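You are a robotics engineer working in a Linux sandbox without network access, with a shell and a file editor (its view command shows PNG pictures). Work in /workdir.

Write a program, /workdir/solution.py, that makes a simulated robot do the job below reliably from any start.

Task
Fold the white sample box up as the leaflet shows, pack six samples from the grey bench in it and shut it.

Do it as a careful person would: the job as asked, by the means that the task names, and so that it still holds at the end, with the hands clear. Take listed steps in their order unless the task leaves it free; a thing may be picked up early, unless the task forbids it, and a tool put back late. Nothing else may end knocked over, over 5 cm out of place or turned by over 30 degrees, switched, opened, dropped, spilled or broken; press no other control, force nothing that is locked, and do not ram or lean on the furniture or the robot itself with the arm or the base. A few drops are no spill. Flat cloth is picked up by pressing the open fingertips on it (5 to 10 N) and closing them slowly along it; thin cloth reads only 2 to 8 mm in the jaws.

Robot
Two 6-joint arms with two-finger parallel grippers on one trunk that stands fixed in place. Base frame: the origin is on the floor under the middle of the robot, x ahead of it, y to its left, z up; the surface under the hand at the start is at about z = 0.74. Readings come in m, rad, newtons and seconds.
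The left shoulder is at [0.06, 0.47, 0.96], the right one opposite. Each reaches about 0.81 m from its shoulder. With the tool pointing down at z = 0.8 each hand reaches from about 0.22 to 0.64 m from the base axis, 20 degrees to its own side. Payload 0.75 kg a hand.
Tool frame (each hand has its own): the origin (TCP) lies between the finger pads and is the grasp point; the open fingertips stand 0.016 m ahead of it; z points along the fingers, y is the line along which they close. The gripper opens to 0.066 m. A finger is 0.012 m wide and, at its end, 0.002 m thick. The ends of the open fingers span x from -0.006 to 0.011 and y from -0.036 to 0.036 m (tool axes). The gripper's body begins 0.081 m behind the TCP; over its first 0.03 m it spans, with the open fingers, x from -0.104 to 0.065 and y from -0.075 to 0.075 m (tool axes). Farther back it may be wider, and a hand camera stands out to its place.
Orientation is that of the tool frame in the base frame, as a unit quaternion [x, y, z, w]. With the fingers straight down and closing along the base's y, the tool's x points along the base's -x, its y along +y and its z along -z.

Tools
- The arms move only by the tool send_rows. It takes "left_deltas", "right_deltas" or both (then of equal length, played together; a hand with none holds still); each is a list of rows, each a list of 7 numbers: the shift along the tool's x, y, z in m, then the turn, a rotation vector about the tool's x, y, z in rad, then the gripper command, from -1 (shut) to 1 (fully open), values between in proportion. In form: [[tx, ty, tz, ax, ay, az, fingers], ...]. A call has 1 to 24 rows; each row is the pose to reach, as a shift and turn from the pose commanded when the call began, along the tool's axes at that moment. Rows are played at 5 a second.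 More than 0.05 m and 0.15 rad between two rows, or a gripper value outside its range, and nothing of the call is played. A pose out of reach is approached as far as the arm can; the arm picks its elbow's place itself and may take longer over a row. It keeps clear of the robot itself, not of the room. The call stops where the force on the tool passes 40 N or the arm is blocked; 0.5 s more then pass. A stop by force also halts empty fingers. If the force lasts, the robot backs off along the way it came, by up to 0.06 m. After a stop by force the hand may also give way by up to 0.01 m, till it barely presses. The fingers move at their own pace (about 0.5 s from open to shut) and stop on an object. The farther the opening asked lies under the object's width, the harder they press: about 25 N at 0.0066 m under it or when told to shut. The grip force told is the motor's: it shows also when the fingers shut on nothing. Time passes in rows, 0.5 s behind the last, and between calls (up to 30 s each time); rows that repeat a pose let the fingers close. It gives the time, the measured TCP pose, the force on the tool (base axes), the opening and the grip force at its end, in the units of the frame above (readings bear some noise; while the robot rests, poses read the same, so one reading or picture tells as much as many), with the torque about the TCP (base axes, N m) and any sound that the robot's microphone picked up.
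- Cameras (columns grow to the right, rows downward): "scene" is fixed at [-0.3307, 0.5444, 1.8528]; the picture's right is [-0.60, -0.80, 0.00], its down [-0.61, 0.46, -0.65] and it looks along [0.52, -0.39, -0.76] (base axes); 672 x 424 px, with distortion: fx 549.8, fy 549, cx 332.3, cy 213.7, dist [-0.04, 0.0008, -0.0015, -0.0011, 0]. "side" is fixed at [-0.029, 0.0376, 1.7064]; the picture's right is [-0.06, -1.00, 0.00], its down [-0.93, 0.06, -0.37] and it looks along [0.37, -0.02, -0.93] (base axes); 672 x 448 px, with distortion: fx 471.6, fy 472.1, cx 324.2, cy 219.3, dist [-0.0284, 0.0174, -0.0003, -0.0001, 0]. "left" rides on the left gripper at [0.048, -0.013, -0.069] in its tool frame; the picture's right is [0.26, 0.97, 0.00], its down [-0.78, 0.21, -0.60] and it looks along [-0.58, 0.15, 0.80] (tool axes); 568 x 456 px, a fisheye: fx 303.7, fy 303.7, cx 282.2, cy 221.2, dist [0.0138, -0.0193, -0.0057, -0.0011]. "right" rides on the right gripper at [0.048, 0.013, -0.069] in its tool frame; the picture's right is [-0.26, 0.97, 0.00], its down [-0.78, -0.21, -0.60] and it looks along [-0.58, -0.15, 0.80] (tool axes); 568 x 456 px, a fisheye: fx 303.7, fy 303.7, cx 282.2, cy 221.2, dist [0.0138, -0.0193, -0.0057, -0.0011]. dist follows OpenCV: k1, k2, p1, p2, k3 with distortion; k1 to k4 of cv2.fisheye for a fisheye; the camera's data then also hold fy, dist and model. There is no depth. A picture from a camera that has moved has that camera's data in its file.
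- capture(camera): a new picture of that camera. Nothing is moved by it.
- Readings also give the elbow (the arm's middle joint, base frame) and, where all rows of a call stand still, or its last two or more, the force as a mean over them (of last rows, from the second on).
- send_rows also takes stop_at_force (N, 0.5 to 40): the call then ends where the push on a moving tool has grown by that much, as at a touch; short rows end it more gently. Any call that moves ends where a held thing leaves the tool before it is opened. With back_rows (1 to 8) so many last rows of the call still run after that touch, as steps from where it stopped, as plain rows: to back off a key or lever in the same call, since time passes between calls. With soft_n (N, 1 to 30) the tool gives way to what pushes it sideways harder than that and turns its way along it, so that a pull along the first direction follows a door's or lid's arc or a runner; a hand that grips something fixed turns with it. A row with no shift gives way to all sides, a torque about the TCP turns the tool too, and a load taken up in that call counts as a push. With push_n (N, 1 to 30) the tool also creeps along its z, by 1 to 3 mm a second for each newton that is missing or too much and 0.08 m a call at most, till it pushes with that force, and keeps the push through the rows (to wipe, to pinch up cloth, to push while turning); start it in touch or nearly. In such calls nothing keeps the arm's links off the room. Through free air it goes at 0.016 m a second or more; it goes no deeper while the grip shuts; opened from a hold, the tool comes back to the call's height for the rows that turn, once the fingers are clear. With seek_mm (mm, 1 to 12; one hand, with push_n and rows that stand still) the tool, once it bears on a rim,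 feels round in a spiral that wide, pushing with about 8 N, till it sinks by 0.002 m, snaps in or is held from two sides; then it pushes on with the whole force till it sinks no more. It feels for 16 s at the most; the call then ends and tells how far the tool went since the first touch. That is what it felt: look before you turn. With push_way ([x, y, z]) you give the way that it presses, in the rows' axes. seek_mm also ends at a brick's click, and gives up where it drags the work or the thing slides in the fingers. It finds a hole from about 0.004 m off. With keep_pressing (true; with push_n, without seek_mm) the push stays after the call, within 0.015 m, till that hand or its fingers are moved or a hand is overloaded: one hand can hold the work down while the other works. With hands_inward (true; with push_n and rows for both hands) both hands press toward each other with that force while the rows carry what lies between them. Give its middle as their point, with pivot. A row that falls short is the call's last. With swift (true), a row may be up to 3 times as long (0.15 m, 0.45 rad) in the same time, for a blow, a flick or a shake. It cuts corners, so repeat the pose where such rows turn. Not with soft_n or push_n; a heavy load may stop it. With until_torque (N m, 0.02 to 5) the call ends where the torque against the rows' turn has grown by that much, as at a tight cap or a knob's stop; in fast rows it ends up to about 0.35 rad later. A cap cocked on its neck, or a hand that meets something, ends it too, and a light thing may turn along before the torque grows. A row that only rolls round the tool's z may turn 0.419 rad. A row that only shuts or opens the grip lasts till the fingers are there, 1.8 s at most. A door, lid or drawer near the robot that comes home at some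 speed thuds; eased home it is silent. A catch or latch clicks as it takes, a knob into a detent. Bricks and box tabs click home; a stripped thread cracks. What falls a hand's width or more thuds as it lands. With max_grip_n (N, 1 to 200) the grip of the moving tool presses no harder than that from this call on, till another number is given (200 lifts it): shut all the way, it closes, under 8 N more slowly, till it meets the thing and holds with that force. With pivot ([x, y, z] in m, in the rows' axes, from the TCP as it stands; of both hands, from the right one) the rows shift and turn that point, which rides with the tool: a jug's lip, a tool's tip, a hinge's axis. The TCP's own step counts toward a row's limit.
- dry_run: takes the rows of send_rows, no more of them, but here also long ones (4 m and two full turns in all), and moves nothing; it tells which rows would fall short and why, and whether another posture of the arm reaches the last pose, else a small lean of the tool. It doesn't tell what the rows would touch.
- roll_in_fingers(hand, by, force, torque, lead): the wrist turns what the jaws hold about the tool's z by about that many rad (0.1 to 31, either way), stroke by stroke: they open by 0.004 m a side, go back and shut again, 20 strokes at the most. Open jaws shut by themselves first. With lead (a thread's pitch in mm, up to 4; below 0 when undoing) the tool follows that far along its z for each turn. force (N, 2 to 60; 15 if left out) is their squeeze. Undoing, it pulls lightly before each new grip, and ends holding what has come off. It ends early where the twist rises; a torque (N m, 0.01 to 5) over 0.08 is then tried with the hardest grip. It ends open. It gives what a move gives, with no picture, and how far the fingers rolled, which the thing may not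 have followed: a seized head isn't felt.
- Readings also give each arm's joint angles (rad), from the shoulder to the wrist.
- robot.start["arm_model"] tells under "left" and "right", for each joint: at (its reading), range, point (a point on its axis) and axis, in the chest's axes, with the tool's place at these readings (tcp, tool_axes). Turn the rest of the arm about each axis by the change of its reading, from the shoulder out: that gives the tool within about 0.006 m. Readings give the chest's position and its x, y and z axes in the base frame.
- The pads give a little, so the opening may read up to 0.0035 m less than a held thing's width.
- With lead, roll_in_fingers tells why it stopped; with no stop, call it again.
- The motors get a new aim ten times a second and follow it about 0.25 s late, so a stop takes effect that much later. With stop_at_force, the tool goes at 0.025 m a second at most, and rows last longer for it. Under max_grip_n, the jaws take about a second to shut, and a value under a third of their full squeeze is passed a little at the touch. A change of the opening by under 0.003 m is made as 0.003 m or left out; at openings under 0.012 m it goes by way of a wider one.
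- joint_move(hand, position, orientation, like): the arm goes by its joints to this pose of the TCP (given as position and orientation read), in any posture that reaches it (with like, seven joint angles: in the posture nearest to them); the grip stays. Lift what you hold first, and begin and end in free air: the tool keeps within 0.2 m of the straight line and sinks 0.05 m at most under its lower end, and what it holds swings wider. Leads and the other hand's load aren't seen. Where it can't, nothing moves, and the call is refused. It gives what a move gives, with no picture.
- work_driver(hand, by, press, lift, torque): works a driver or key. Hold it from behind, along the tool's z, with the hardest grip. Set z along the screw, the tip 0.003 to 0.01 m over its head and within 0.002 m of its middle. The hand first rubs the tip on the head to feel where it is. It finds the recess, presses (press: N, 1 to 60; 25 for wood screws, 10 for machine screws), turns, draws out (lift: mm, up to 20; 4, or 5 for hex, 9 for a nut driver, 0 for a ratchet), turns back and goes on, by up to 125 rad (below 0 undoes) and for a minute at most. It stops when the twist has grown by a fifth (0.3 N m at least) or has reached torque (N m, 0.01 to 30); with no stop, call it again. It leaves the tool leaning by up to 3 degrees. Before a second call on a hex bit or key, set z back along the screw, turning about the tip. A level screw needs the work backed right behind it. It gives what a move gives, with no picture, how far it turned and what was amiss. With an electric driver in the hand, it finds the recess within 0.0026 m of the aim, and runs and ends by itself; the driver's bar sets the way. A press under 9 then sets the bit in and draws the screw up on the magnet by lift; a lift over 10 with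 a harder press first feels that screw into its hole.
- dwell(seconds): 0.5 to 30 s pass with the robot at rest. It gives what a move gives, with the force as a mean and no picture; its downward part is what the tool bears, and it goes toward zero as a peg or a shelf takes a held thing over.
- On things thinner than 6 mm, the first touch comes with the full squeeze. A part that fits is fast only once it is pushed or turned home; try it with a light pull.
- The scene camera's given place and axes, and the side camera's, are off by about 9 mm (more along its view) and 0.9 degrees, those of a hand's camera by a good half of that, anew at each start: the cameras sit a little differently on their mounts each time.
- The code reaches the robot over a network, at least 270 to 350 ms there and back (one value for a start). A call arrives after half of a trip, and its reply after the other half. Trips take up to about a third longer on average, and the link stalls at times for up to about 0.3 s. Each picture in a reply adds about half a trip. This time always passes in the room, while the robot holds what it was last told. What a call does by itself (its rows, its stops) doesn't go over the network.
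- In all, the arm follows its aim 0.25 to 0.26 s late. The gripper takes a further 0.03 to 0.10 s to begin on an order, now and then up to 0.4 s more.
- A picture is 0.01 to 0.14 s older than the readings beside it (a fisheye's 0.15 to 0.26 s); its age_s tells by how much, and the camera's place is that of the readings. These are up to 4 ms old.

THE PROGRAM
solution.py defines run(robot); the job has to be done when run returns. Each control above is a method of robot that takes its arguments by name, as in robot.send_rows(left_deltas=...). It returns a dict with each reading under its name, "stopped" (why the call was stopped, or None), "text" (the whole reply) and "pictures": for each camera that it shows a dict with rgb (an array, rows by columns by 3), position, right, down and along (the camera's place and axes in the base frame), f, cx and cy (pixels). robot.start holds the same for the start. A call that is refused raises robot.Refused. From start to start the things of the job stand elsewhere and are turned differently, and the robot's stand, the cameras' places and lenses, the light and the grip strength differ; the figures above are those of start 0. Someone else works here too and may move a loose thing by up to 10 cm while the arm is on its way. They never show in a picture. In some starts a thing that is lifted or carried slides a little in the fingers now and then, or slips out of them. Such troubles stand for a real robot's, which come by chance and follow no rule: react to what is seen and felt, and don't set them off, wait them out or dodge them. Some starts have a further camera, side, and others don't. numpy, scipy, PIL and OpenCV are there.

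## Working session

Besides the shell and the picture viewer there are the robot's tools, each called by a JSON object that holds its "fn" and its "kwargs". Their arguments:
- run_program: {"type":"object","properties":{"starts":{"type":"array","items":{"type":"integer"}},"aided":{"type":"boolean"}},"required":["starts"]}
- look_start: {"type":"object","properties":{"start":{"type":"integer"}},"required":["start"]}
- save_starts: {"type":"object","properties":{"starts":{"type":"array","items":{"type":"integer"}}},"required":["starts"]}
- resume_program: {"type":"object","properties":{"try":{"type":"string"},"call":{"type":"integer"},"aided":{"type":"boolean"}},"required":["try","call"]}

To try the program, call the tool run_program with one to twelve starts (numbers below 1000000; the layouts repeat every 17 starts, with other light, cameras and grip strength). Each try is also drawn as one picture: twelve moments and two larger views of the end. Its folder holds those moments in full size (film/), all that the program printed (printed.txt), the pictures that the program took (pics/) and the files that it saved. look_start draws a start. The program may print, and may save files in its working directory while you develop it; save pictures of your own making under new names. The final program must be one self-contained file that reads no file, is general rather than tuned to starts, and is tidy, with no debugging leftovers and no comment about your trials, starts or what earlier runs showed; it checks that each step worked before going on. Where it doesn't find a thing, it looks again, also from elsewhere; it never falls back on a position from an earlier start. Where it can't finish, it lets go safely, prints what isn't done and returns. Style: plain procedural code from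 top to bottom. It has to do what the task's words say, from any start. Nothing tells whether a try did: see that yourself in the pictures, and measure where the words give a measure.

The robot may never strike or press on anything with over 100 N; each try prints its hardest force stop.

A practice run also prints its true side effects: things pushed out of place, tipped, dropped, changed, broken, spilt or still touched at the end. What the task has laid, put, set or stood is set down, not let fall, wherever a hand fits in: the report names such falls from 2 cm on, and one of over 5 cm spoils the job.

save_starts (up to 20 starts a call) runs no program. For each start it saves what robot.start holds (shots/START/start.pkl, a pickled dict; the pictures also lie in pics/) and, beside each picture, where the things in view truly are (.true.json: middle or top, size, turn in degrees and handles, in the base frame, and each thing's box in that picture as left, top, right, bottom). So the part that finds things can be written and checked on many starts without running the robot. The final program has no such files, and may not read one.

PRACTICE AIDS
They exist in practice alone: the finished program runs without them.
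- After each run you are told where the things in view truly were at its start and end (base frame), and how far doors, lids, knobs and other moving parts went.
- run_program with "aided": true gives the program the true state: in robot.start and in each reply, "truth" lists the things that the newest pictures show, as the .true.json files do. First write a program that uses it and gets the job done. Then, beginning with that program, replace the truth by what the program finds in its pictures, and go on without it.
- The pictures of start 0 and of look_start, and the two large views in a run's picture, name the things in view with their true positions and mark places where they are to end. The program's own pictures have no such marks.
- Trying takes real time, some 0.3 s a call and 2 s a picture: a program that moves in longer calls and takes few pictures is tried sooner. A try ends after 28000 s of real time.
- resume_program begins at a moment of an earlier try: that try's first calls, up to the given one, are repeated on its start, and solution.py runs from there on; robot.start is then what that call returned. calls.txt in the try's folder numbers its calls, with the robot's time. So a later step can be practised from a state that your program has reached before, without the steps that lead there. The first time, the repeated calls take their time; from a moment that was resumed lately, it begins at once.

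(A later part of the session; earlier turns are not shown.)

```bash
cd /workdir; cat src/x_dev.py pv.py tmp/l.py tmp/v.py build.sh
```

```text
import pickle, sys, base64, zlib, time
np.set_printoptions(precision=1, suppress=True, linewidth=200)
LOG, TR, SHOWN, CKPT, CALLS, TRACE = [], {}, {}, {}, [0], []
RESUME = FROM = UNTIL = None
CHEAT = True
AB = {n: "".join(w[0] for w in n.split()) for n in NAMES}
fmt = lambda v, d=0: ",".join(f"{x:.{d}f}" for x in v)


def trace(s, loud=False):
    s = f"{S['reply']['clock']:.0f} {s}"
    TRACE.append(s)
    if loud:
        print(s)


def truth(reply=None):
    reply = reply or S["reply"]
    now = CALLS[0]
    for t in reply.get("truth", []):
        if t["name"].startswith("white sample box"):
            TR[t["name"][17:] or "base"] = dict(t, call=now)
    TR["samples"] = dict(all=[t for t in reply.get("truth", []) if t["name"] == "sample"])
    if all(TR.get(n, {}).get("call") == now for n in ("base", "lid")) and TR.get("back wall", {}).get("call") != now:
        b = TR["base"]
        d = (np.array(TR["lid"]["pivot"]) - b["centre"]) @ turn(Z, b["yaw"])
        TR["back wall"] = dict(now=np.degrees(np.arctan2(d[2], d[1] - 0.0815)), call=now)
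    return TR


def state():
    t = TR
    if "base" not in t:
        return ""
    b = t["base"]
    s = f"box {b['centre'][0]*1000:.0f},{b['centre'][1]*1000:.0f},{b['yaw']:.0f}" + (f" t{b['tilt']}" if b["tilt"] else "")
    if SHOWN.get("box") == s:
        s = ""
    else:
        SHOWN["box"] = s
    return s + "".join(f" {AB[n]}={v['now']:.0f}" for n, v in t.items() if n in FOLDS and abs(v["now"] - SHOWN.get(n, 0)) > 1.4 and not SHOWN.update({n: v["now"]}))


def caller():
    f = sys._getframe(2)
    names = []
    while f and len(names) < 2:
        if f.f_code.co_name not in ("play", "move", "note", "look", "squeeze", "_play", "<lambda>", "inspect", "wrapped", "carry_out"):
            names.append(f.f_code.co_name + (f":{f.f_lineno - f.f_code.co_firstlineno}" if not names else ""))
        f = f.f_back
    return names[0] if not names[0].startswith("travel") else "travel<" + names[1]


_note = note
def note(reply):
    _note(reply)
    truth(reply)
    for line in reply["text"].split("\n"):
        if line and not line.startswith(("left_", "right_", "chest", "clock", "left joints", "right joints", "stops so far")):
            trace("## " + line[:160])
    return reply


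_play = play
def play(paths, **options):
    who = caller()
    try:
        _play(paths, **options)
    finally:
        s, B, r = state(), inv(box_pose()), S["reply"]
        if not who.startswith("travel") or s or holding():
            for h in paths:
                tip = put(B @ where(h), TIP) * 1000
                s += f" |{h[0]} {fmt(tip)} lag {fmt(tip - put(B @ meant(h), TIP) * 1000)} w{r[h + '_width'] * 1000:.1f} g{r[h + '_grasp_force']:.0f} F{fmt(np.array(r[h + '_force']) @ B[:3, :3].T)}"
            if holding() and TR["samples"]["all"]:
                t = min(TR["samples"]["all"], key=lambda t: np.linalg.norm(t["centre"] - where("right")[:3, 3]))
                s += f" held {fmt((put(inv(where('right')), t['centre']) - TIP) * 1000)} t{t['tilt']}"
            trace(f"#{CALLS[0]} {who} {s}")


_picture = picture
def picture(name):
    reply = S["robot"].capture(camera=name)
    pic = prepare(name, reply["pictures"][name])
    truth(reply)
    seen = list(TR["samples"]["all"])
    if "truth" in reply and name != "scene":
        truth(S["robot"].capture(camera="scene"))
    S["pic"] = pic
    LOG.append(dict(pic={k: v for k, v in pic.items() if k not in ("grey", "rgb")}, x=S["x"].copy(), P=S["P"].astype(np.float32), mount=S["mount"], q=dict(S["q"]), who=caller(), call=CALLS[0],
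                    reply={k: v for k, v in S["reply"].items() if k not in ("pictures", "truth", "text")}, base=TR.get("base"), samples=seen, held=holding(),
                    folds={n: v["now"] for n, v in TR.items() if n in FOLDS and v["call"] >= CALLS[0] - 1}, png=cv2.imencode(".jpg", pic["rgb"], [1, 97])[1]))
    return pic


def inject(folds):
    b = TR["base"]
    S["x"][116:119] = np.radians(b["yaw"]), *b["centre"][:2]
    i = np.arange(116, 119)
    S["P"][i] = 0; S["P"][:, i] = 0; S["P"][i, i] = np.square([0.006, 0.0006, 0.0006])
    for n, a in folds.items():
        set_fold(n, a, 0.6)


_look = look
def look(camera, unsure=()):
    x0, P0, failed, t0 = S["x"].copy(), S["P"].copy(), "", time.process_time()
    try:
        _look(camera, unsure)
    except Setback:
        failed = " FAILED"
        if not CHEAT:
            trace(f"look {camera} {caller()} FAILED", True)
            raise
    e = LOG[-1]
    e.update(unsure=list(unsure), after=S["x"].copy(), look=True)
    if "base" in TR:
        b, f, x = TR["base"], fold_angles(), S["x"][SLOT["box"]]
        d, dyaw = (x[3:5] - b["centre"][:2]) * 1000, np.degrees(x[2]) - b["yaw"]
        d -= S.get("offset", 0)
        wrong = {n: a for n, a in e["folds"].items() if abs(f[n] - a) > (4 if n in SIDES + LID + FRONT[:1] else 8)}
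        big = bool(failed or wrong or abs(dyaw) > 1.6 or abs(d).max() > (4 if "offset" in S else 25))
        trace(f"#{CALLS[0]} look {camera} {caller()}{failed} err {fmt(d)},{dyaw:.1f} " + " ".join(f"{AB[n]}{f[n]:.0f}/{a:.0f}" for n, a in wrong.items()) + " FIX" * (big and CHEAT) + f" {time.process_time() - t0:.1f}s" + state())
        if big and CHEAT:
            S["fixes"] = S.get("fixes", 0) + 1
            S["x"], S["P"] = x0, P0
            inject(e["folds"])
            S["x"][117:119] += S.get("offset", 0) * MM
            r = match_box(S["pic"])
            if r["good"].sum() > 25:
                accept(r)
    return S["pic"]


def packed_in(pic):
    inside = [t for t in LOG[-1]["samples"] if (abs(put(inv(box_pose()), t["centre"])[:2]) < [0.095, 0.08]).all()]
    trace("packed " + " ".join(fmt(put(inv(box_pose()), t["centre"]) * 1000) for t in inside))
    return [frame(p=np.array(t["centre"]) - 0.009 * Z) for t in inside]


class Counting:
    def __init__(self, robot):
        self.robot, self.start, self.Refused = robot, robot.start, robot.Refused

    def __getattr__(self, name):
        def call(**kw):
            CALLS[0] += 1
            return getattr(self.robot, name)(**kw)
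        return call


def checkpoint(label):
    keep = {k: v for k, v in S.items() if k not in ("robot", "pic")}
    keep["reply"] = {k: v for k, v in S["reply"].items() if k != "pictures"}
    CKPT[label] = (CALLS[0], pickle.dumps(keep), pickle.dumps(TR))


class Done(BaseException):
    pass


def staged(step):
    def wrapped(again):
        if not again:
            checkpoint(step.__name__)
            if step.__name__ == UNTIL:
                raise Done
        trace(f"== {step.__name__} {again}")
        fixes = S.get("fixes", 0)
        try:
            step(again)
        except (Setback, S["robot"].Refused) as trouble:
            trace(f"{step.__name__} SETBACK {str(trouble)[:90]}", True)
            if again + 1 >= GIVE_UP:
                raise Done
            raise
        if step.__name__ == "survey" and "base" in TR:
            S["offset"] = (S["x"][117:119] - TR["base"]["centre"][:2]) * 1000
        trace(f"{step.__name__} ok" + (f" ({S['fixes'] - fixes} fixes)" if S.get("fixes", 0) > fixes else ""), True)
    wrapped.__name__ = step.__name__
    return wrapped


GIVE_UP = 3
_begin, _run = begin, run
def begin(robot):
    if not RESUME:
        return _begin(robot)
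    known = pickle.loads(zlib.decompress(base64.b64decode(RESUME)))
    CALLS[0], saved, tr = known[min(known, key=lambda t: abs(t - robot.start["clock"]))]
    S.update(pickle.loads(saved), robot=robot)
    TR.update(pickle.loads(tr))


def run(robot):
    global STEPS
    names = [step.__name__ for _, step, _ in STEPS]
    STEPS = [(a, staged(globals()[step.__name__]), c) for a, step, c in STEPS[names.index(FROM) if FROM else 0:]]
    try:
        _run(Counting(robot))
    except Done:
        pass
    finally:
        checkpoint("end")
        open("trace.txt", "w").write("\n".join(TRACE) + "\n")
        pickle.dump(LOG, open("log.pkl", "wb"))
        pickle.dump(CKPT, open("ckpt.pkl", "wb"))
# offline perception helpers: load(run,start) -> list of picture records; setup(e) -> pic; draw(pic,x); sheet(ims,cols)
import glob,pickle,sys,time
exec(''.join(open(f).read() for f in sorted(glob.glob('/workdir/src/[a-w]*_*.py'))))
np.set_printoptions(precision=1,suppress=True,linewidth=200)
AB={n:''.join(w[0] for w in n.split()) for n in NAMES}
def load(run,start):
    L=pickle.load(open(f'/workdir/runs/{run:03d}_start{start}/log.pkl','rb'))
    for i,e in enumerate(L): e['id']=f'{run}:{start}:{i}'
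    return L
def runs(lo=65,hi=999):
    out=[]
    for f in sorted(glob.glob('/workdir/runs/*_start*/log.pkl')):
        r,s=f.split('/')[-2].split('_start')
        if lo<=int(r)<=hi: out.append((int(r),int(s)))
    return out
def get(id):
    r,s,i=map(int,id.split(':')); return load(r,s)[i]
def setup(e):
    S.update(x=e['x'].copy(),P=e['P'].astype(float),mount=e['mount'],q=dict(e['q']),reply=e['reply'],pins={})
    return prepare(e['pic']['camera'],dict(e['pic'],rgb=cv2.imdecode(e['png'],1)))
def draw(pic,x,label='',k=1,mask=False):
    im=cv2.resize((255*(pic['rgb'][...,::-1]/255.)**0.8).astype(np.uint8),None,fx=k,fy=k,interpolation=cv2.INTER_CUBIC)
    if x is not None:
      ed=box_edges(pic,x)
      if len(ed[0]):
        miss,c=nearest_edges(pic,ed,3)
        for p,m,cc,l in zip(ed[0],miss,c,ed[4]):
            col=((255,128,0) if l else (0,255,0)) if cc>FAINT and abs(m)<1.2 else ((255,0,255) if l else (0,0,255))
            cv2.circle(im,tuple(np.round(((p+.5)*k-.5)*16).astype(int)),20,col,-1,cv2.LINE_AA,4)
    cv2.putText(im,label,(3,14),0,0.5,(0,255,255),1)
    return im
def sheet(ims,cols,scale=1.0):
    from mont import montage
    montage(ims,cols,scale,out='/workdir/tmp/a.png',labels=['']*len(ims))
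exec(open('/workdir/pv.py').read())
for r,s in runs():
    for e in load(r,s):
        if not e.get('look'): continue
        pic=setup(e); res=match_box(pic,e['unsure']); g=res['good']; f=fold_angles(res['x'])
        wrong={n:a for n,a in e['folds'].items() if abs(f[n]-a)>(4 if n in SIDES+LID+FRONT[:1] else 8)}
        if (wrong or g.mean()<0.45) and not e['who'].startswith('run'): print(e['id'],e['pic']['camera'],e['who'],g.sum(),len(g),' '.join(f'{AB[n]}{f[n]:.0f}/{a:.0f}' for n,a in wrong.items()))
exec(open('/workdir/pv.py').read())
ims=[]
for id in sys.argv[3:]:
    e=get(id); pic=setup(e); res=match_box(pic,e.get('unsure',()))
    ims.append(draw(pic,res['x'],id+' '+e['who']))
sheet(ims,int(sys.argv[1]),float(sys.argv[2]))
#!/bin/bash
cd /workdir; cat src/[a-w]*_*.py src/x_dev.py ${1:-exp.py} > solution.py; python3 -m py_compile solution.py
```

```bash
cd /workdir; cat src/e_samples.py src/f_tray.py
```

```text
# ---------------------------------------------------------------- samples

def leaflet_gap(T):
    """How far the hand's body keeps from where the leaflet may stand."""
    x, y, z = put(T, BODY).T
    return np.maximum(0.585 + 0.55 * (z - BENCH) - x, -0.12 - y).min()


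def in_box(T):
    return (abs(put(inv(box_pose()), T[:3, 3])[:2]) < [0.095, 0.08]).all()


def merge(known, seen):
    return [F for F in known if all(np.linalg.norm(F[:3, 3] - T[:3, 3]) > 0.035 for T in seen)] + seen


def find_samples(count=6):
    """That many samples on the bench, from as many views as it takes."""
    found = []
    for x, y in ((0.44, -0.12), (0.53, -0.33), (0.54, -0.06), (0.36, -0.08), (0.4, -0.33), (0.62, -0.2), (0.44, 0.02), (0.3, -0.2)):
        target = np.array([x, y, BENCH])
        out = outward("right", target)
        travel("right", view_pose("right", target, 0.3, -Z + 0.1 * out, np.cross(Z, out)), JAW)
        found = merge(found, [T for T in samples_in(picture("right")) if not in_box(T)])
        if len(found) == count:
            return found
    raise Setback(f"I see {len(found)} samples on the bench, not {count}")


def sample_grip(sample, others, height):
    """The handiest grip on a sample, as a pose in its frame; None if it is out of reach."""
    best, grip = 0, None
    for yaw in (0, 90, 180, 270):
        for lean in range(-30, 31, 10):
            for roll in (-8, 0, 8):
                R = turn(Z, yaw) @ turn(X, lean) @ turn(Y, roll)
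                G = pose_at(Z * height, -R[:, 2], R[:, 0])
                T = sample @ G
                fingers = put(T, [TIP + Y * 0.037, TIP - Y * 0.037])
                free = min([(abs(put(inv(O), fingers))[:, :2] - SAMPLE[:2] / 2).max(1).min() for O in others], default=1)
                score = 100 - abs(lean) / 2 - 2 * abs(roll) - 20 * (yaw % 180 > 0) - 5000 * max(0, 0.01 - free) - 40 * (T[0, 0] > 0)
                if score > best and min(body_gap(T), leaflet_gap(T)) > 0.015 and reach_slack("right", T) > 0.08:
                    best, grip = score, G
    return grip


def holding():
    return 0.038 < S["reply"]["right_width"] < 0.06 and S["reply"]["right_grasp_force"] > 5


def pick(sample, grip):
    """Take a sample with the right hand, after a last look at it. False if it has gone or was missed."""
    travel("right", shifted(sample @ grip, Z * 0.06), JAW, 0.07)
    seen = [T for T in samples_in(picture("right")) if np.linalg.norm(T[:3, 3] - sample[:3, 3]) < 0.03]
    if not seen:
        return False
    T = S["taken"] = (seen[0] if seen[0][:3, 0] @ sample[:3, 0] > 0 else seen[0] @ frame(turn(Z, 180))) @ grip
    play({"right": toward("right", shifted(T, Z * 0.025), step=0.015) + [row(shifted(T, Z * up)) for up in (0.018, 0.011, 0.005, 0, 0)]})
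    settle("right", T, 0.0015, 2)
    play({"right": [row(T, 0)] * 4})
    if not holding():
        play({"right": [row(T, JAW)] * 2})
    return holding()


def set_down(T, height):
    """Carry the held sample to a tool pose and let go. False if it was lost on the way."""
    travel("right", shifted(T, Z * 0.012), height=height)
    held, width = holding(), S["reply"]["right_width"]
    if held:
        play({"right": [row(shifted(T, Z * 0.005)), row(T), row(T, force=-3 * Z), row(T, force=-3 * Z)] + [row(T, min(JAW, width + 0.01))] * 3})
    return held


def park(sample, others):
    """Move a sample to a free spot on the right. Gives its new place, or None if it has to be looked for again."""
    grip = sample_grip(sample, others, 0.008)
    if grip is None:
        slide({"right": sample[:3, 3] + Z * SAMPLE[2]}, frame(p=-outward("right", sample[:3, 3]) * 0.07), 7, 0.016)
    elif pick(sample, grip):
        spots = [frame(turn(Z, yaw), [x, y, BENCH]) for y in (-0.375, -0.295) for x in (0.59, 0.51, 0.43, 0.35) for yaw in (0, 180, 90, 270)]
        place = next((P for P in spots if all(np.linalg.norm(P[:3, 3] - T[:3, 3]) > 0.072 for T in others)
                      and reach_slack("right", P @ grip) > 0.1 and (P @ grip)[0, 0] < 0.5), None)
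        expect(place is not None, "there is no room to put a sample aside")
        if set_down(place @ grip, 0.045):
            return place
    return None


def clear_bench(again):
    """Put the samples aside, so that the box can come to where both hands reach it."""
    samples = find_samples()
    for _ in range(20):
        samples.sort(key=lambda T: np.linalg.norm(T[:3, 3] - [0.4, -0.35, BENCH]))
        todo = [T for T in samples if T[1, 3] > -0.28]
        if not todo:
            S["samples"] = samples
            return
        others = [T for T in samples if T is not todo[0]]
        place = park(todo[0], others)
        samples = find_samples() if place is None else others + [place]
    raise Setback("the samples could not be put aside")


# ---------------------------------------------------------------- holding and sliding the box

def tips_on(hand, point, twist=0.0):
    """Both fingertips on a level face, with the hand leaning toward its shoulder as far as its reach needs."""
    lean = np.arcsin(np.clip((np.linalg.norm((point - SHOULDER[hand])[:2]) - 0.52) / 0.216, 0.1, 0.72))
    out = turn(Z, twist) @ outward(hand, point)
    return pose_at(point + Z * 0.005 * np.sin(lean), ray(out, np.degrees(lean) - 90), np.cross(Z, out))


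def slide(spots, motion, press, opening=JAW):
    """Press fingertips on something, {hand: point}, and carry them through a motion along the bench and a little beyond, as they slip."""
    ends = {}
    for hand, start in spots.items():
        way = put(motion, start) - start
        end = start + way + (0.1 * way + unit(way) * min(0.008, np.linalg.norm(way))) * (len(spots) - 0.85)
        twist = np.degrees(rotvec(motion[:3, :3])[2] - np.arcsin(np.cross(outward(hand, start), outward(hand, end))[2]))
        ends[hand] = tips_on(hand, start, -twist / 2), tips_on(hand, end, twist / 2), (0.55 * unit(way) - Z) * press
        travel(hand, shifted(ends[hand][0], Z * 0.025), opening)
    count, paths = max(len(between(A, B, 0.012, 2.5)) for A, B, _ in ends.values()), {}
    for hand, (A, B, drag) in ends.items():
        rows = [row(shifted(A, Z * up)) for up in (0.017, 0.01, 0.005, 0.002, 0)] + [row(A, force=-Z * press * k) for k in (0.5, 1, 1)]
        rows += [row(blend(A, B, t), force=drag) for t in np.linspace(0, 1, count + 1)[1:]]
        paths[hand] = rows + [row(B, force=drag)] * 2 + [row(B, force=-Z * press)] + [row(shifted(B, Z * up)) for up in (0, 0.01, 0.025)]
    play(paths)


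def shift_box(x, y):
    """Slide the box square to the robot, with its base's middle at x, y. Turning it takes both hands."""
    for _ in range(6):
        centre, askew = on_box(0, 0), abs(box_way(1, 0)[1]) > 0.06
        if not askew and (abs(centre[:2] - [x, y]) < [0.008, 0.012]).all():
            return
        if centre[1] < 0.15 and (askew or abs(centre[1] - y) > 0.05):
            spots, goal = {"left": on_box(0, 190, 3), "right": on_box(0, -45, 3)}, frame(p=[x, y, BENCH])
        else:
            spots, goal = {"left": on_box(0, 45, 3)}, frame(box_pose()[:3, :3], [min(x, centre[0]) if askew else x, y, BENCH])
        slide(spots, goal @ inv(box_pose()), 11)
        set_box(goal, 0.01, 3)
        inspect("left", 0, 30)
    raise Setback("the box would not slide into place")


def pin(hand, x, y, z, lean, press, opening=0.06, stalk=-1, roll=0):
    """Hold the card down with the fingertips; the hand leans toward its own side."""
    def pose():
        side = own_side(hand)
        along = turn(box_way(0, 1), roll) @ turn(box_way(-side, 0), lean) @ -Z
        return flipped(pose_at(on_box(x, y, z + 5 * np.sin(np.radians(lean))), along, box_way(1, 0)), stalk * side * Y)

    if hand not in S["pins"]:
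        make_room(hand)
        travel(hand, shifted(pose(), Z * 0.02), opening)
        look(hand)
        play({hand: toward(hand, pose(), step=0.006) + [row(pose(), force=-Z * press * k) for k in (0.3, 0.6, 1)]})
        keep_pressing(hand)


def unpin(hand):
    del S["pins"][hand]
    T = meant(hand)
    play({hand: [row(T, force=-Z * 8), row(T)] + [row(shifted(T, Z * up)) for up in (0.008, 0.02)]})


# ---------------------------------------------------------------- the sides

STARTED = 6


def rub_up(hand, name, edge, hinge, top, stalk, lean=0, follow=0.9):
    """Carry a point of a panel's free edge up about a crease by `top` degrees, and down again.

    The jaws shut with little force, so that one fingertip bears steadily on the edge."""
    width = 0.048

    def rub(angle, opening=0.0, lift=0.0, down=0.0):
        out, pivot = box_way(*np.subtract(edge, hinge)), on_box(*hinge, 1.5)
        tip = on_panel(name, *edge)[0]
        tip[2] = max(tip[2] - 0.008, BENCH + (0.1 + 5 * np.sin(np.radians(lean))) * MM) + lift * MM
        force = (ray(out, angle + 90) * min(angle / 12, 1) * 0.25 / ((tip - pivot) @ out) - ray(out, angle) * 5) * (opening == 0)
        tip, R = put(about(pivot, np.cross(out, Z), angle), tip), turn(np.cross(out, Z), follow * angle)
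        T = flipped(finger_at(tip, R @ turn(box_way(-own_side(hand), 0), lean) @ ray(out, 263), R @ -out, width), stalk)
        return row(T, opening, force - Z * down, tip)

    wide = width + 0.008
    travel(hand, *rub(0, wide, 30)[:2], height=0.07)
    look(hand)
    hover = rub(0, wide, 5)[0]
    move(hand, hover, step=0.01)
    settle(hand, hover)
    flat = on_panel(name, *edge)[0][2] < BENCH + 0.004
    play({hand: [rub(0, wide, 2), rub(0, wide)] + [rub(0, wide, down=2 * flat)] * 2})
    play({hand: [rub(0, down=2 * flat)] * 4}, max_grip_n=4)
    if flat:
        play({hand: [rub(0, down=down) for down in (10, 20, 20)]})
    play({hand: [rub(0, down=down * flat) for down in (10, 4, 0)] + [rub(angle) for angle in np.linspace(0, top / 3, 7)[1:]]})
    if S["reply"][hand + "_width"] > 0.004:
        play({hand: [rub(angle) for angle in np.linspace(top / 3, top, 9)[1:]]})
        play({hand: [rub(angle) for angle in np.linspace(top, 2, 10)[1:]]})
    T = meant(hand)
    play({hand: [row(T, JAW)] * 3 + [row(shifted(T, Z * 0.02))]}, max_grip_n=200)
    forget_box(0.002, 1)


def start_sides(again):
    """No finger gets under a flat side. Tip the blank up about each side's crease, which leaves that side raised a little."""
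    if min(map(angle_of, SIDES)) < STARTED:
        shift_box(0.418, 0.122)
    if angle_of("left side") < STARTED:
        pin("right", -93, 10, 3, 35, 22, 0, roll=-12)
        rub_up("left", "right side", (141.4, 60), (-96.5, 60), 40 + 3 * again, Y)
        unpin("right")
        set_fold("left side", 15, 5)
        inspect("left", 0, 0, SIDES)
        expect(angle_of("left side") >= STARTED, "the near side stayed flat")
    if angle_of("right side") < STARTED:
        pin("left", 93, 20, 3, 25, 22, 0)
        rub_up("right", "left side", (-141.4, -55), (96.5, -55), 40 + 3 * again, Y, 25, 0)
        withdraw("right")
        unpin("left")
        set_fold("left side", 30, 10)
        set_fold("right side", 15, 5)
        inspect("left", 0, 0, SIDES)
        expect(angle_of("right side") >= STARTED, "the far side stayed flat")


def press_over(name, press):
    """Push a raised side over, almost flat, with the inner face of one left finger. It springs back to upright."""
    across, opening, top = (1 if "right" in name else -1), 0.05, 166

    def push(angle, force=0.0, gap=0.0):
        out, origin = box_way(across, 0), on_box(96.5 * across, 40, 1.5)
        reach = np.interp(angle, [70, 100], [min(12, 45 * np.sin(np.radians(first)) - 0.5), 11])
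        tip = origin + (ray(out, angle) * 45 + ray(out, angle - 90) * 1.5 - ray(out, max(angle, 85)) * reach + out * gap) * MM
        T = flipped(finger_at(tip, ray(out, np.interp(angle, [30, 90], [262, 269])), -out, opening), Y)
        return row(T, opening, ray(out, np.interp(angle, [15, 40, 60, 180], [175, 150, 155, 270])) * force, tip)

    first = angle_of(name)
    travel("left", shifted(push(first, gap=6)[0], Z * 0.04), opening)
    look("left")
    first = angle_of(name)
    rows = toward("left", push(first, gap=6)[0]) + [push(first, gap=6), push(first, gap=2), push(first, 3), push(first, 6)]
    play({"left": rows + [push(angle, 7) for angle in np.arange(first, 90, 6)]})
    play({"left": [push(angle, 5) for angle in np.linspace(max(first, 90), 135, 10)]})
    play({"left": [push(angle, np.interp(angle, [135, 152, top], [5, 8, press])) for angle in np.linspace(139, top, 14)]})
    play({"left": [push(top, press)] * 20})
    play({"left": [push(angle, 5 * (angle - 90) / (top - 90)) for angle in np.linspace(top, 80, 10)]})
    move("left", shifted(meant("left"), Z * 0.04), step=0.015)
    set_fold(name, 90, 4)
    for ear in FRONT_EARS + BACK_EARS:
        if PANELS[ear][0] == name:
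            set_fold(ear, -39, 5)
    forget_box(0.001, 0.5)


def fold_sides(again):
    for name in SIDES[::-1]:
        if angle_of(name) < 85:
            pin("right", 0, -68, 3, 42, 24)
            press_over(name, 18 + 2 * again)
    if "right" in S["pins"]:
        unpin("right")
    inspect("left", 0, 0)
    expect(min(map(angle_of, SIDES)) > 84 - 2 * again, "a side does not stand upright")


# ---------------------------------------------------------------- ears and the double front wall

# corners of the last 28 mm of a finger
FINGER = np.array([(3.5 + way * (5 + 0.34 * back), -thick, 16 - back) for back in (0, 28) for way in (-1, 1) for thick in (0.087 * back, 1.5 + 0.45 * back)]) * MM


def sweep_ear(hand, name, top, stalk):
    """Swing an ear in with one fingertip, low down, so that the side stays as it is."""
    across, along = (1 if "right" in name else -1), (1 if "back" in name else -1)
    opening, fingers = 0.062, turn(box_way(-own_side(hand), 0), 26) @ -Z

    def push(angle, force=0.0, gap=0.0):
        spot, inward = on_panel(name, across * 110, along * 123, {name: angle})
        T = finger_at(spot, fingers, box_way(-across, 0), opening)
        corners = put(T, FINGER - Y * opening / 2)
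        return row(flipped(shifted(T, -inward * (((corners - spot) @ inward).max() + gap)), stalk * own_side(hand) * Y), opening, inward * force)

    travel(hand, shifted(push(angle_of(name), gap=0.01)[0], -fingers * 0.05), opening)
    look(hand)
    first = angle_of(name)
    move(hand, shifted(push(first, gap=0.01)[0], -fingers * 0.045))
    rows = toward(hand, push(first, gap=0.01)[0], step=0.012) + [push(first, gap=0.005)]
    play({hand: rows + [push(angle, 1.5) for angle in np.arange(first, 60, 8)]})
    play({hand: [push(angle, 1.5) for angle in np.linspace(max(first, 60), top, 12)] + [push(top, 1.5)]})
    play({hand: [push(angle) for angle in np.linspace(top, 85, 5)] + [row(shifted(push(75)[0], Z * up)) for up in (0.015, 0.04)]})
    set_fold(name, 0.55 * top - 4, 5)
    set_fold(PANELS[name][0], angle_of(PANELS[name][0]) - 3, 4)
    forget_box(0.001, 0.5)


def pin_base():
    if "left" not in S["pins"]:
        if min(map(angle_of, FRONT_EARS)) < 60 or len(between(box_pose(), frame(p=[0.41, -0.03, BENCH]), 0.025, 8)) > 1:
            shift_box(0.41, -0.03)
        pin("left", 0, 45, 3, 40, 23)


def fold_front_ears(again):
    for name in FRONT_EARS:
        if angle_of(name) < 68:
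            pin_base()
            sweep_ear("right", name, 150 + 4 * again, -1)
    inspect("right", 0, -90, FRONT_EARS)
    expect(min(map(angle_of, FRONT_EARS)) > 66, "a front ear did not stay in")


def front_state():
    """The front wall's angle, and that of the inner wall against it."""
    return angle_of("front wall"), angle_of("wall top") + angle_of("inner wall")


def start_front(top):
    """Tip the tray up about the front crease by its near side, which leaves the front wall raised a little."""
    def grip():
        return flipped(pose_at(on_box(-96.5, 20, 24), turn(box_way(-1, 0), 40) @ -Z, box_way(1, 0)), -Y)

    pin("right", 0, -78, 3, 35, 22, 0)
    unpin("left")
    travel("left", grip() @ frame(p=-Z * 0.045), 0.036)
    look("left")
    T = grip()
    play({"left": toward("left", T) + [row(T)] + [row(T, 0)] * 4})
    expect(0.0008 < S["reply"]["left_width"] < 0.005, "I missed the near side")
    tipped = [row(about(on_box(0, -81.5, 1.5), box_way(1, 0), angle) @ about(put(T, TIP), box_way(1, 0), -0.2 * angle) @ T, 0, Z * min(2, angle / 5))
              for angle in np.linspace(0, top, 14)]
    play({"left": tipped + tipped[-1:] * 4})
    play({"left": tipped[::-1]})
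    let_go("left", 0.045)
    set_fold("front wall", 0.45 * (top - 13), 4)
    forget_box(0.003, 1)
    unpin("right")


def roll_front():
    """Raise the front wall and roll the inner wall over the ears with the leading finger, till the jaws stand astride both."""
    def push(front, roll, force=0.0, gap=0.0):
        out, angle, top = box_way(0, -1), front + roll, np.clip(roll - 13, roll / 2, 90)
        edge, inward = on_panel("inner wall", 0, -175.5, zip(FRONT, (front, top, roll - top)))
        lean = np.interp(angle, [30, 90], [32, 0])
        slope = max(angle, 114 - lean)
        reach = min(0.01, (edge[2] - BENCH - 0.003) / max(0.1, np.sin(np.radians(min(slope, 90)))))
        tip = edge - ray(out, slope) * reach + out * gap - inward * np.interp(angle, [180, 240], [0.001, 0])
        opening = np.clip((on_box(0, -83.5) - tip) @ out + np.interp(angle, [150, 200, 222], [0.016, 0.013, 0.002]), 0, JAW) * (angle > 130)
        T = flipped(finger_at(tip, ray(out, 270 - lean), out, opening), X)
        return row(T, opening, ray(out, 180 + front - np.interp(angle, [30, 90], [30, 0])) * force, tip)

    travel("right", shifted(push(*front_state(), gap=0.008)[0], Z * 0.03), 0)
    look("right")
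    first = front_state()
    stops = [first] + [stop for stop in ((35, 22), (40, 60), (50, 85), (70, 85), (87, 85), (89, 110), (90, 135)) if sum(stop) > sum(first)]
    rows = toward("right", push(*first, gap=0.008)[0], step=0.008) + [push(*first, gap=gap) for gap in (0.008, 0.004, 0)] + [push(*first, 4)]
    play({"right": rows + [push(*p, 4) for p in stages(*stops[:2], step=4)]})
    play({"right": [push(*p, 4) for p in stages(*stops[1:], step=5)]})


def astride(width, tilt, height, front=90, opening=None, down=0.0, pull=0.0):
    """The right hand's outer finger on the front wall, that high up it, and the other one over the inner wall."""
    out = box_way(0, -1)
    tip = on_box(0, -81.5, 1.5) + (ray(out, front) * (height - 1.5) + ray(out, front - 90) * 2) * MM
    T = flipped(finger_at(tip, ray(out, 270 - tilt), -out, width * MM), X)
    return row(T, width * MM if opening is None else opening, out * pull - Z * down)


def reroll_front():
    """Bring a front wall that has been rolled before, and has sprung back, between the jaws again."""
    travel("right", shifted(astride(62, 30, 36, 35)[0], Z * 0.04), 0.062)
    look("right")
    rows = toward("right", astride(62, 30, 36, 35)[0]) + [astride(62, 30, 36, front) for front in np.linspace(35, 90, 12)]
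    play({"right": rows + [astride(*p, down=2) for p in stages((62, 30, 36), (44, 24, 35), (38, 8, 28), (35, -2, 25), step=4)]})


def latch():
    """Pinch the double wall together low down and tilt the hand, so that the tabs ride over the base to their slots."""
    for height, pull in ((13, 4), (12, 7), (11, 9), (11, 9)):
        play({"right": [astride(*p, down=5) for p in stages((33, -2, 24), (28, -2, height), step=3)] + [astride(28, -2, height, down=5)] * 2})
        play({"right": [astride(width, tilt, height, 90, 0, 2, pull) for width, tilt in ((24, -2), (20, -2), (18, -2), (15, 1), (13, 4), (11, 8), (11, 8))]})
        if S["reply"]["right_width"] < 0.012:
            break
    expect(0.006 < S["reply"]["right_width"] < 0.012, "the inner wall did not come down")
    play({"right": [astride(11, tilt, 12, 90, 0) for tilt in (2, -3, -8)] + [astride(11, -4, 16, 90, 0.025)] * 3})
    move("right", shifted(meant("right"), Z * 0.06), step=0.015)
    for name, angle in zip(SIDES + FRONT_EARS + FRONT, (90, 90, 90, 90, 90, 82, 97)):
        set_fold(name, angle, 5 if angle != 90 else 1.5)
    forget_box(0.001, 0.5)


def pin_wall_top(press=22):
    pin("right", 0, -76, 48, 0, press, stalk=1)


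def fold_front(again):
    pin_base()
    if on_panel("inner wall", 0, -175.5)[0][2] < BENCH + 0.006:
        start_front(40 + 3 * again)
        pin_base()
        inspect("right", 0, -110)
        expect(on_panel("inner wall", 0, -175.5)[0][2] > BENCH + 0.006, "the front wall stayed flat")
    if front_state()[1] < 78:
        roll_front()
    else:
        reroll_front()
    latch()
    pin_wall_top(22 + 2 * min(again, 2))
    for name in FRONT:
        set_fold(name, 90, 1.5)
    expect(S["clicks"] >= 2 or again > 1, "the tabs did not click")
    unpin("left")


def fold_back_ears(again):
    for name in BACK_EARS:
        if angle_of(name) < 80:
            pin_wall_top()
            sweep_ear("left", name, 168 + 2 * again, 1)
    inspect("left", 0, 110, BACK_EARS)
    expect(min(map(angle_of, BACK_EARS)) > 79, "a back ear did not stay in")
    if "right" in S["pins"]:
        unpin("right")
```

```bash
cd /workdir; cat src/g_lid.py; cat exp.py | head -20
```

```text
# ---------------------------------------------------------------- the lid

def front_grip():
    return flipped(pose_at(on_box(0, -77.5, 20), -Z, box_way(0, 1)), X)


def grip_front():
    """The right hand holds the tray by its front wall."""
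    if "right" not in S["pins"]:
        make_room("right")
        travel("right", shifted(front_grip(), Z * 0.05), 0.04)
        look("right")
        T = front_grip()
        play({"right": toward("right", T) + [row(T)] + [row(T, 0)] * 4 + [row(T, 0, -Z * 8)] * 2})
        expect(0.006 < S["reply"]["right_width"] < 0.012, "I missed the front wall")
        keep_pressing("right")


def raise_lid(again):
    """Tip the tray so that the lid leaves the bench, slip a finger under it, and swing it up with the back wall."""
    def fork(chord, slope, depth):
        out = box_way(0, 1)
        tip = on_box(-30, 81.5, 1.5) + ray(out, chord) * 0.232 + ray(out, 180 + max(slope, chord)) * depth * MM
        return row(flipped(finger_at(tip, ray(out, 180 + slope), ray(out, 90 + slope), JAW), X), JAW)

    grip_front()
    if angle_of("back wall") < 25:
        first, top = max(12, angle_of("back wall") + 0.8 * angle_of("lid") - 2), 100 + 4 * again
        travel("left", *fork(first, 28, -25)[:2])
        tipped = [row(about(on_box(0, -83), box_way(1, 0), angle) @ meant("right"), 0, -Z * 8) for angle in np.linspace(0, 17 + 12 - first, 8)]
        play({"right": tipped + tipped[-1:] * 2})
        keep_pressing("right")
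        play({"left": [fork(first, 28, depth) for depth in np.linspace(-25, 45, 7)]})
        play({"right": tipped[::-1] + tipped[:1] * 2})
        keep_pressing("right")
        play({"left": [fork(*p) for p in stages((first, 28, 45), (30, 38, 50), (60, 45, 55), (top, 58, 60))]})
        play({"left": [fork(*p) for p in stages((top, 58, 60), (60, 50, 45), (45, 45, 20), (45, 45, -30), step=8)]})
        set_fold("back wall", 38, 6)
        set_fold("lid", 2, 3)
        forget_box(0.002, 1)
    inspect_lid(["back wall"])
    expect(angle_of("back wall") > 25, "the lid did not stay up")


def inspect_lid(unsure):
    travel("left", view_pose("left", on_box(0, 215, 100), 0.23, -Z - 0.1 * box_way(0, 1), box_way(1, 0)), JAW, 0.22)
    look("left", unsure)


def bend_in_air(name, spot, along, stops):
    """Take a flap of the raised lid by its faces and carry it through (back wall, flap) angles."""
    G = pose_at(np.array([*spot, 1.5]) * MM, along, -Z)

    def grip(wall, angle, back=0.0):
        return panel(name, {"back wall": wall, name: angle}) @ G @ frame(p=-Z * back)

    travel("left", grip(angle_of("back wall"), angle_of(name), 0.05), 0.05, height=0.22)
    look("left")
    first = angle_of("back wall"), angle_of(name)
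    play({"left": [row(grip(*first, back)) for back in (0.05, 0.04, 0.03, 0.02, 0.01, 0, 0)] + [row(grip(*first), 0)] * 4})
    expect(0.0008 < S["reply"]["left_width"] < 0.005, "I missed the " + name)
    play({"left": [row(grip(*p)) for p in stages(first, stops[0])]})
    play({"left": [row(grip(*p)) for p in stages(*stops)] + [row(grip(*stops[1]), 0.025)] * 3 + [row(grip(*stops[1], back)) for back in (0.015, 0.03, 0.05)]})
    set_fold("back wall", 35, 4)
    set_fold("lid", angle_of("lid"), 3)
    set_fold(name, stops[1][1] - 3, 4)


def bend_lid_flaps(again):
    """The wings are bent only so far that they stay springy: their friction on the sides keeps the lid shut."""
    for name, spot, along, stops in (("left lid wing", (-117.5, 250), (0.24, -0.97, 0), ((42, 98), (42, 52))),
                                     ("right lid wing", (117.5, 250), (-0.24, -0.97, 0), ((42, 98), (42, 52))),
                                     ("lid flap", (-30, 301), (0, -1, 0), ((24, 112), (36, 60)))):
        if angle_of(name) < 38:
            grip_front()
            bend_in_air(name, spot, along, stops)
            inspect_lid([name])
            expect(angle_of(name) >= 38, f"the {name} did not stay bent")
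    withdraw("left")


# ---------------------------------------------------------------- packing

SLOTS = ((55, 35), (-54, 35), (0.5, 35), (55, -31), (-54, -31), (0.5, -31))


def carry_box(x, y, yaw):
    """Slide the tray by its front wall."""
    goal = frame(turn(Z, yaw), [x, y, BENCH])
    if len(between(box_pose(), goal, 0.015, 5)) > 1:
        grip_front()
        T = meant("right")
        end = goal @ inv(box_pose()) @ T
        del S["pins"]["right"]
        play({"right": [row(P, 0, -Z * 2) for P in between(T, end, 0.01, 2)] + [row(end, 0, -Z * 2)] + [row(end, 0.04)] * 3 + [row(shifted(end, Z * up)) for up in (0.02, 0.04, 0.06)]})
        set_box(goal, 0.004, 2)


def put_in(grip, x, y):
    """Carry the held sample low, lift it over the front wall and set it down, with the outer finger clear of the side."""
    def pose(y, z):
        return box_pose() @ frame(p=np.array([x, y, z]) * MM) @ grip

    travel("right", pose(-124, 27), height=0.039)
    if holding():
        stops = [pose(*p) for p in ((-124, 27), (-122, 59), (-31, 59), (-31, 30), (y, 30))]
        play({"right": [row(P) for A, B in zip(stops, stops[1:]) for P in between(A, B, 0.02) + [B]]})
        look("right")
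    if holding():
        T, width = pose(y, 3), S["reply"]["right_width"]
        play({"right": toward("right", shifted(T, Z * 0.003), step=0.009) + [row(T), row(T)]})
        T = shifted(T, -box_way(1, 0) * np.sign(round(x / 50)) * 0.0015)
        play({"right": [row(T, width + 0.004)] * 3 + [row(shifted(T, Z * up)) for up in (0.005, 0.012, 0.03, 0.05)]})
        forget_box(0.002, 1)


def pack(again):
    carry_box(0.41, -0.12, -10)
    grip = flipped(pose_at(Z * 0.012, -Z, X), -Y)
    for _ in range(16):
        packed = packed_in(inspect("right", 0, 0))
        if len(packed) == 6:
            return
        loose = S["samples"] = S["samples"] if len(S["samples"]) == 6 - len(packed) else find_samples(6 - len(packed))
        loose.sort(key=lambda T: np.linalg.norm(T[:3, 3] - on_box(0, 0)))
        sample = loose.pop(0)
        sample = sample if sample[0, 0] > 0 else sample @ frame(turn(Z, 180))
        free = [slot for slot in SLOTS if all(np.linalg.norm(T[:3, 3] - on_box(*slot, 3)) > 0.04 for T in packed)]
        expect(free, "there is no room left in the box")
        if pick(sample, grip):
            put_in(grip, *free[0])
    raise Setback("the samples could not be packed")


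# ---------------------------------------------------------------- shutting

def lid_at(theta, **flaps):
    """The folds when the lid stands theta degrees above the tray."""
    wall = min(90, 180 - theta - np.interp(theta, [80, 145], [10, 0]))
    return dict(zip(LID, (wall, 180 - theta - wall)), **{name.replace("_", " "): angle for name, angle in flaps.items()})


def lid_angle():
    return 180 - angle_of("back wall") - angle_of("lid")


def set_lid(theta, spread):
    for name, angle in lid_at(theta).items():
        set_fold(name, angle, spread)


def near_corner(theta, wing, depth, slope):
    """The left fingertips astride the lid's near crease, pushing the lid."""
    folds = lid_at(theta, left_lid_wing=wing)
    inner, down = on_panel("lid", -62, 241.5, folds)
    outer = on_panel("left lid wing", -92.5 - depth, 241.5, folds)[0]
    across = unit(inner - outer)
    T = flipped(pose_at((inner + outer) / 2, -np.cross(across, np.cross(ray(box_way(0, 1), slope), across)), across), -Y)
    return row(shifted(T, -down * 0.005 * abs(T[:3, 0] @ down)), np.linalg.norm(inner - outer), down * 1.5)


def near_wing(theta, wing, push=0.0):
    """One left fingertip on the near wing, the other just over the lid."""
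    folds, width = lid_at(theta, left_lid_wing=wing), 0.064
    lid, outer = panel("lid", folds), on_panel("left lid wing", -121.5, 243.5, folds)[0]
    x, y, z = put(inv(lid), outer)
    across = unit(put(lid, [x + np.sqrt(width ** 2 - (z + 0.006) ** 2), y, -0.006]) - outer)
    T = flipped(finger_at(outer, -np.cross(across, np.cross(ray(box_way(0, 1), 62), across)), across, width), -Y)
    return row(T, width, box_way(1, 0) * push, outer)


def far_wing(theta, wing, push=0.0, back=0.0, opening=0.0):
    """The right hand's grip on the faces of the far wing."""
    G = pose_at(np.array([118.5, 246.5, 1.5]) * MM, turn(Z, -37) @ -Y, Z)
    return row(panel("right lid wing", lid_at(theta, right_lid_wing=wing)) @ G @ frame(p=-Z * back), opening, box_way(-1, 0) * push)


def front_corner(theta, flap, behind, depth, push=0.0):
    """The right fingertips astride the lid's front crease."""
    folds = lid_at(theta, lid_flap=flap)
    upper = on_panel("lid", 45, 279.5 - behind, folds)[0]
    lower, inward = on_panel("lid flap", 45, 279.5 + depth, folds)
    T = flipped(pose_at((upper + lower) / 2, np.cross(box_way(1, 0), lower - upper), lower - upper), X)
    return row(T, np.linalg.norm(lower - upper), inward * push)


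def short_of(hand, way):
    """How far the fingertips are short of where they are meant to be, along a direction."""
    return (put(meant(hand), TIP) - put(where(hand), TIP)) @ way


def backstop(hand, x, y, z, lean, height):
    """Stand the fingertips against a wall, so that the tray can't slide that way."""
    side = own_side(hand)
    T = flipped(pose_at(on_box(x, y, z), turn(box_way(-side, 0), lean) @ -Z, box_way(1, 0)), -Y)
    travel(hand, shifted(T, box_way(0, side) * 0.02), 0.05, height)
    move(hand, T, step=0.006)


def lean_lid():
    first = lid_angle() + 18
    backstop("right", 0, -86, 33, 40, 0.09)
    stops = [stop for stop in ((163, 5, 35, 42), (120, 5, 35, 45), (90, 5, 35, 55), (70, 20, 35, 60), (53, 35, 34, 62)) if stop[0] < first + 20]
    travel("left", shifted(near_corner(*stops[0])[0], box_way(0, 1) * 0.05), 0.064, height=0.17)
    play({"left": [near_corner(*p) for p in stages(*stops)]})
    set_lid(53, 2)
    forget_box(0.002, 1)
    look("left")
    move("right", shifted(meant("right"), box_way(0, -1, 1) * 0.03))


def wings_in():
    """Squeeze both wings in against each other and lower them between the sides."""
    def squeeze(*stops, step=5):
        path = stages(*stops, step=step)
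        play({"left": [near_wing(p[0], p[1], p[3]) for p in path], "right": [far_wing(p[0], p[2], p[3]) for p in path]})

    travel("right", far_wing(lid_angle(), angle_of("right lid wing"), 0, 0.06)[0], 0.04, height=0.06)
    look("right")
    theta, wing, push = lid_angle(), angle_of("right lid wing"), 5.0
    play({"right": [far_wing(theta, wing, 0, back, 0.04) for back in (0.05, 0.04, 0.03, 0.02, 0.01, 0, 0)] + [far_wing(theta, wing)] * 4})
    expect(0.0008 < S["reply"]["right_width"] < 0.005, "I missed the far wing")
    move("left", *near_wing(theta, 40)[:2], 0.005)
    squeeze((theta, 40, wing, 0), (53, 50, 60, 0), (53, 98, 95, push))
    for high, low in ((53, 53), (53, 53), (53, 48), (48, 44), (44, 39), (39, 34)):
        before, push = push, np.clip(push + 300 * (short_of("left", box_way(1, 0)) + short_of("right", box_way(-1, 0))), 2, 12)
        squeeze((high, 98, 95, before), (low, 98, 95, push), (low, 98, 95, push), step=2.5)
    squeeze((34, 98, 95, push), (34, 88, 90, 0.7 * push), (34, 80, 88, 0))
    on_lid = near_corner(34, 55, 30, 60)
    play({"left": toward("left", *on_lid[:2], 0.005) + [on_lid]})
    play({"right": [far_wing(34, 90, 0, back, 0.008) for back in (0, 0, 0, 0.01, 0.025, 0.05, 0.075)]})
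    play({"left": [near_corner(*p) for p in stages((34, 55, 30, 60), (22, 55, 26, 58), step=3)]})
    set_lid(22, 2)
    for name in WINGS:
        set_fold(name, 88, 3)
    forget_box(0.003, 1.5)
    look("right")


def tuck_in():
    """Bend the lid's flap down behind the front wall and press the lid home."""
    def press(theta, lean, force=0.0, up=0.0):
        spot = on_panel("lid", 45, 253.5, lid_at(theta))[0] + Z * up
        return row(flipped(finger_at(spot, ray(box_way(0, 1), 270 + lean), box_way(0, -1), 0.05), X), 0.05, -Z * force, spot)

    T, opening, _ = front_corner(22, 45, 30, 28)
    travel("right", shifted(T, Z * 0.03), opening, height=0.14)
    move("right", T, step=0.008)
    move("left", shifted(meant("left"), box_way(0, 0.7, 1) * 0.05))
    backstop("left", -20, 86, 36, 45, 0.11)
    play({"right": [front_corner(*p) for p in stages((22, 45, 30, 28, 0), (22, 56, 30, 27, 0), (21, 108, 26, 24, 7))]})
    play({"right": [front_corner(*p) for p in stages((21, 108, 26, 24, 7), (9, 106, 26, 21, 7), step=2)]})
    play({"right": [press(*p) for p in stages((9, 35), (8, 5), (0, -5), step=4)] + [press(0, -5, force) for force in (4, 8, 12, 12)]})
    play({"right": [press(0, -5, force) for force in (6, 0)] + [press(0, -5, 0, up) for up in (0.005, 0.02, 0.06)]})
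    move("left", shifted(meant("left"), box_way(0, 1, 1) * 0.05))
    set_lid(0, 2)
    set_fold("lid flap", 89, 2)
    forget_box(0.008, 3)


def shut(again):
    carry_box(0.41, -0.12, -10)
    lean_lid()
    wings_in()
    tuck_in()
    inspect("right", 0, -20)
    expect(lid_angle() < 3, "the lid is not down")
```

```bash
cd /workdir; cat exp.py | wc -l; : > exp_empty.py; ./build.sh exp_empty.py; wc -l solution.py
```

```text
1
1883 solution.py
```

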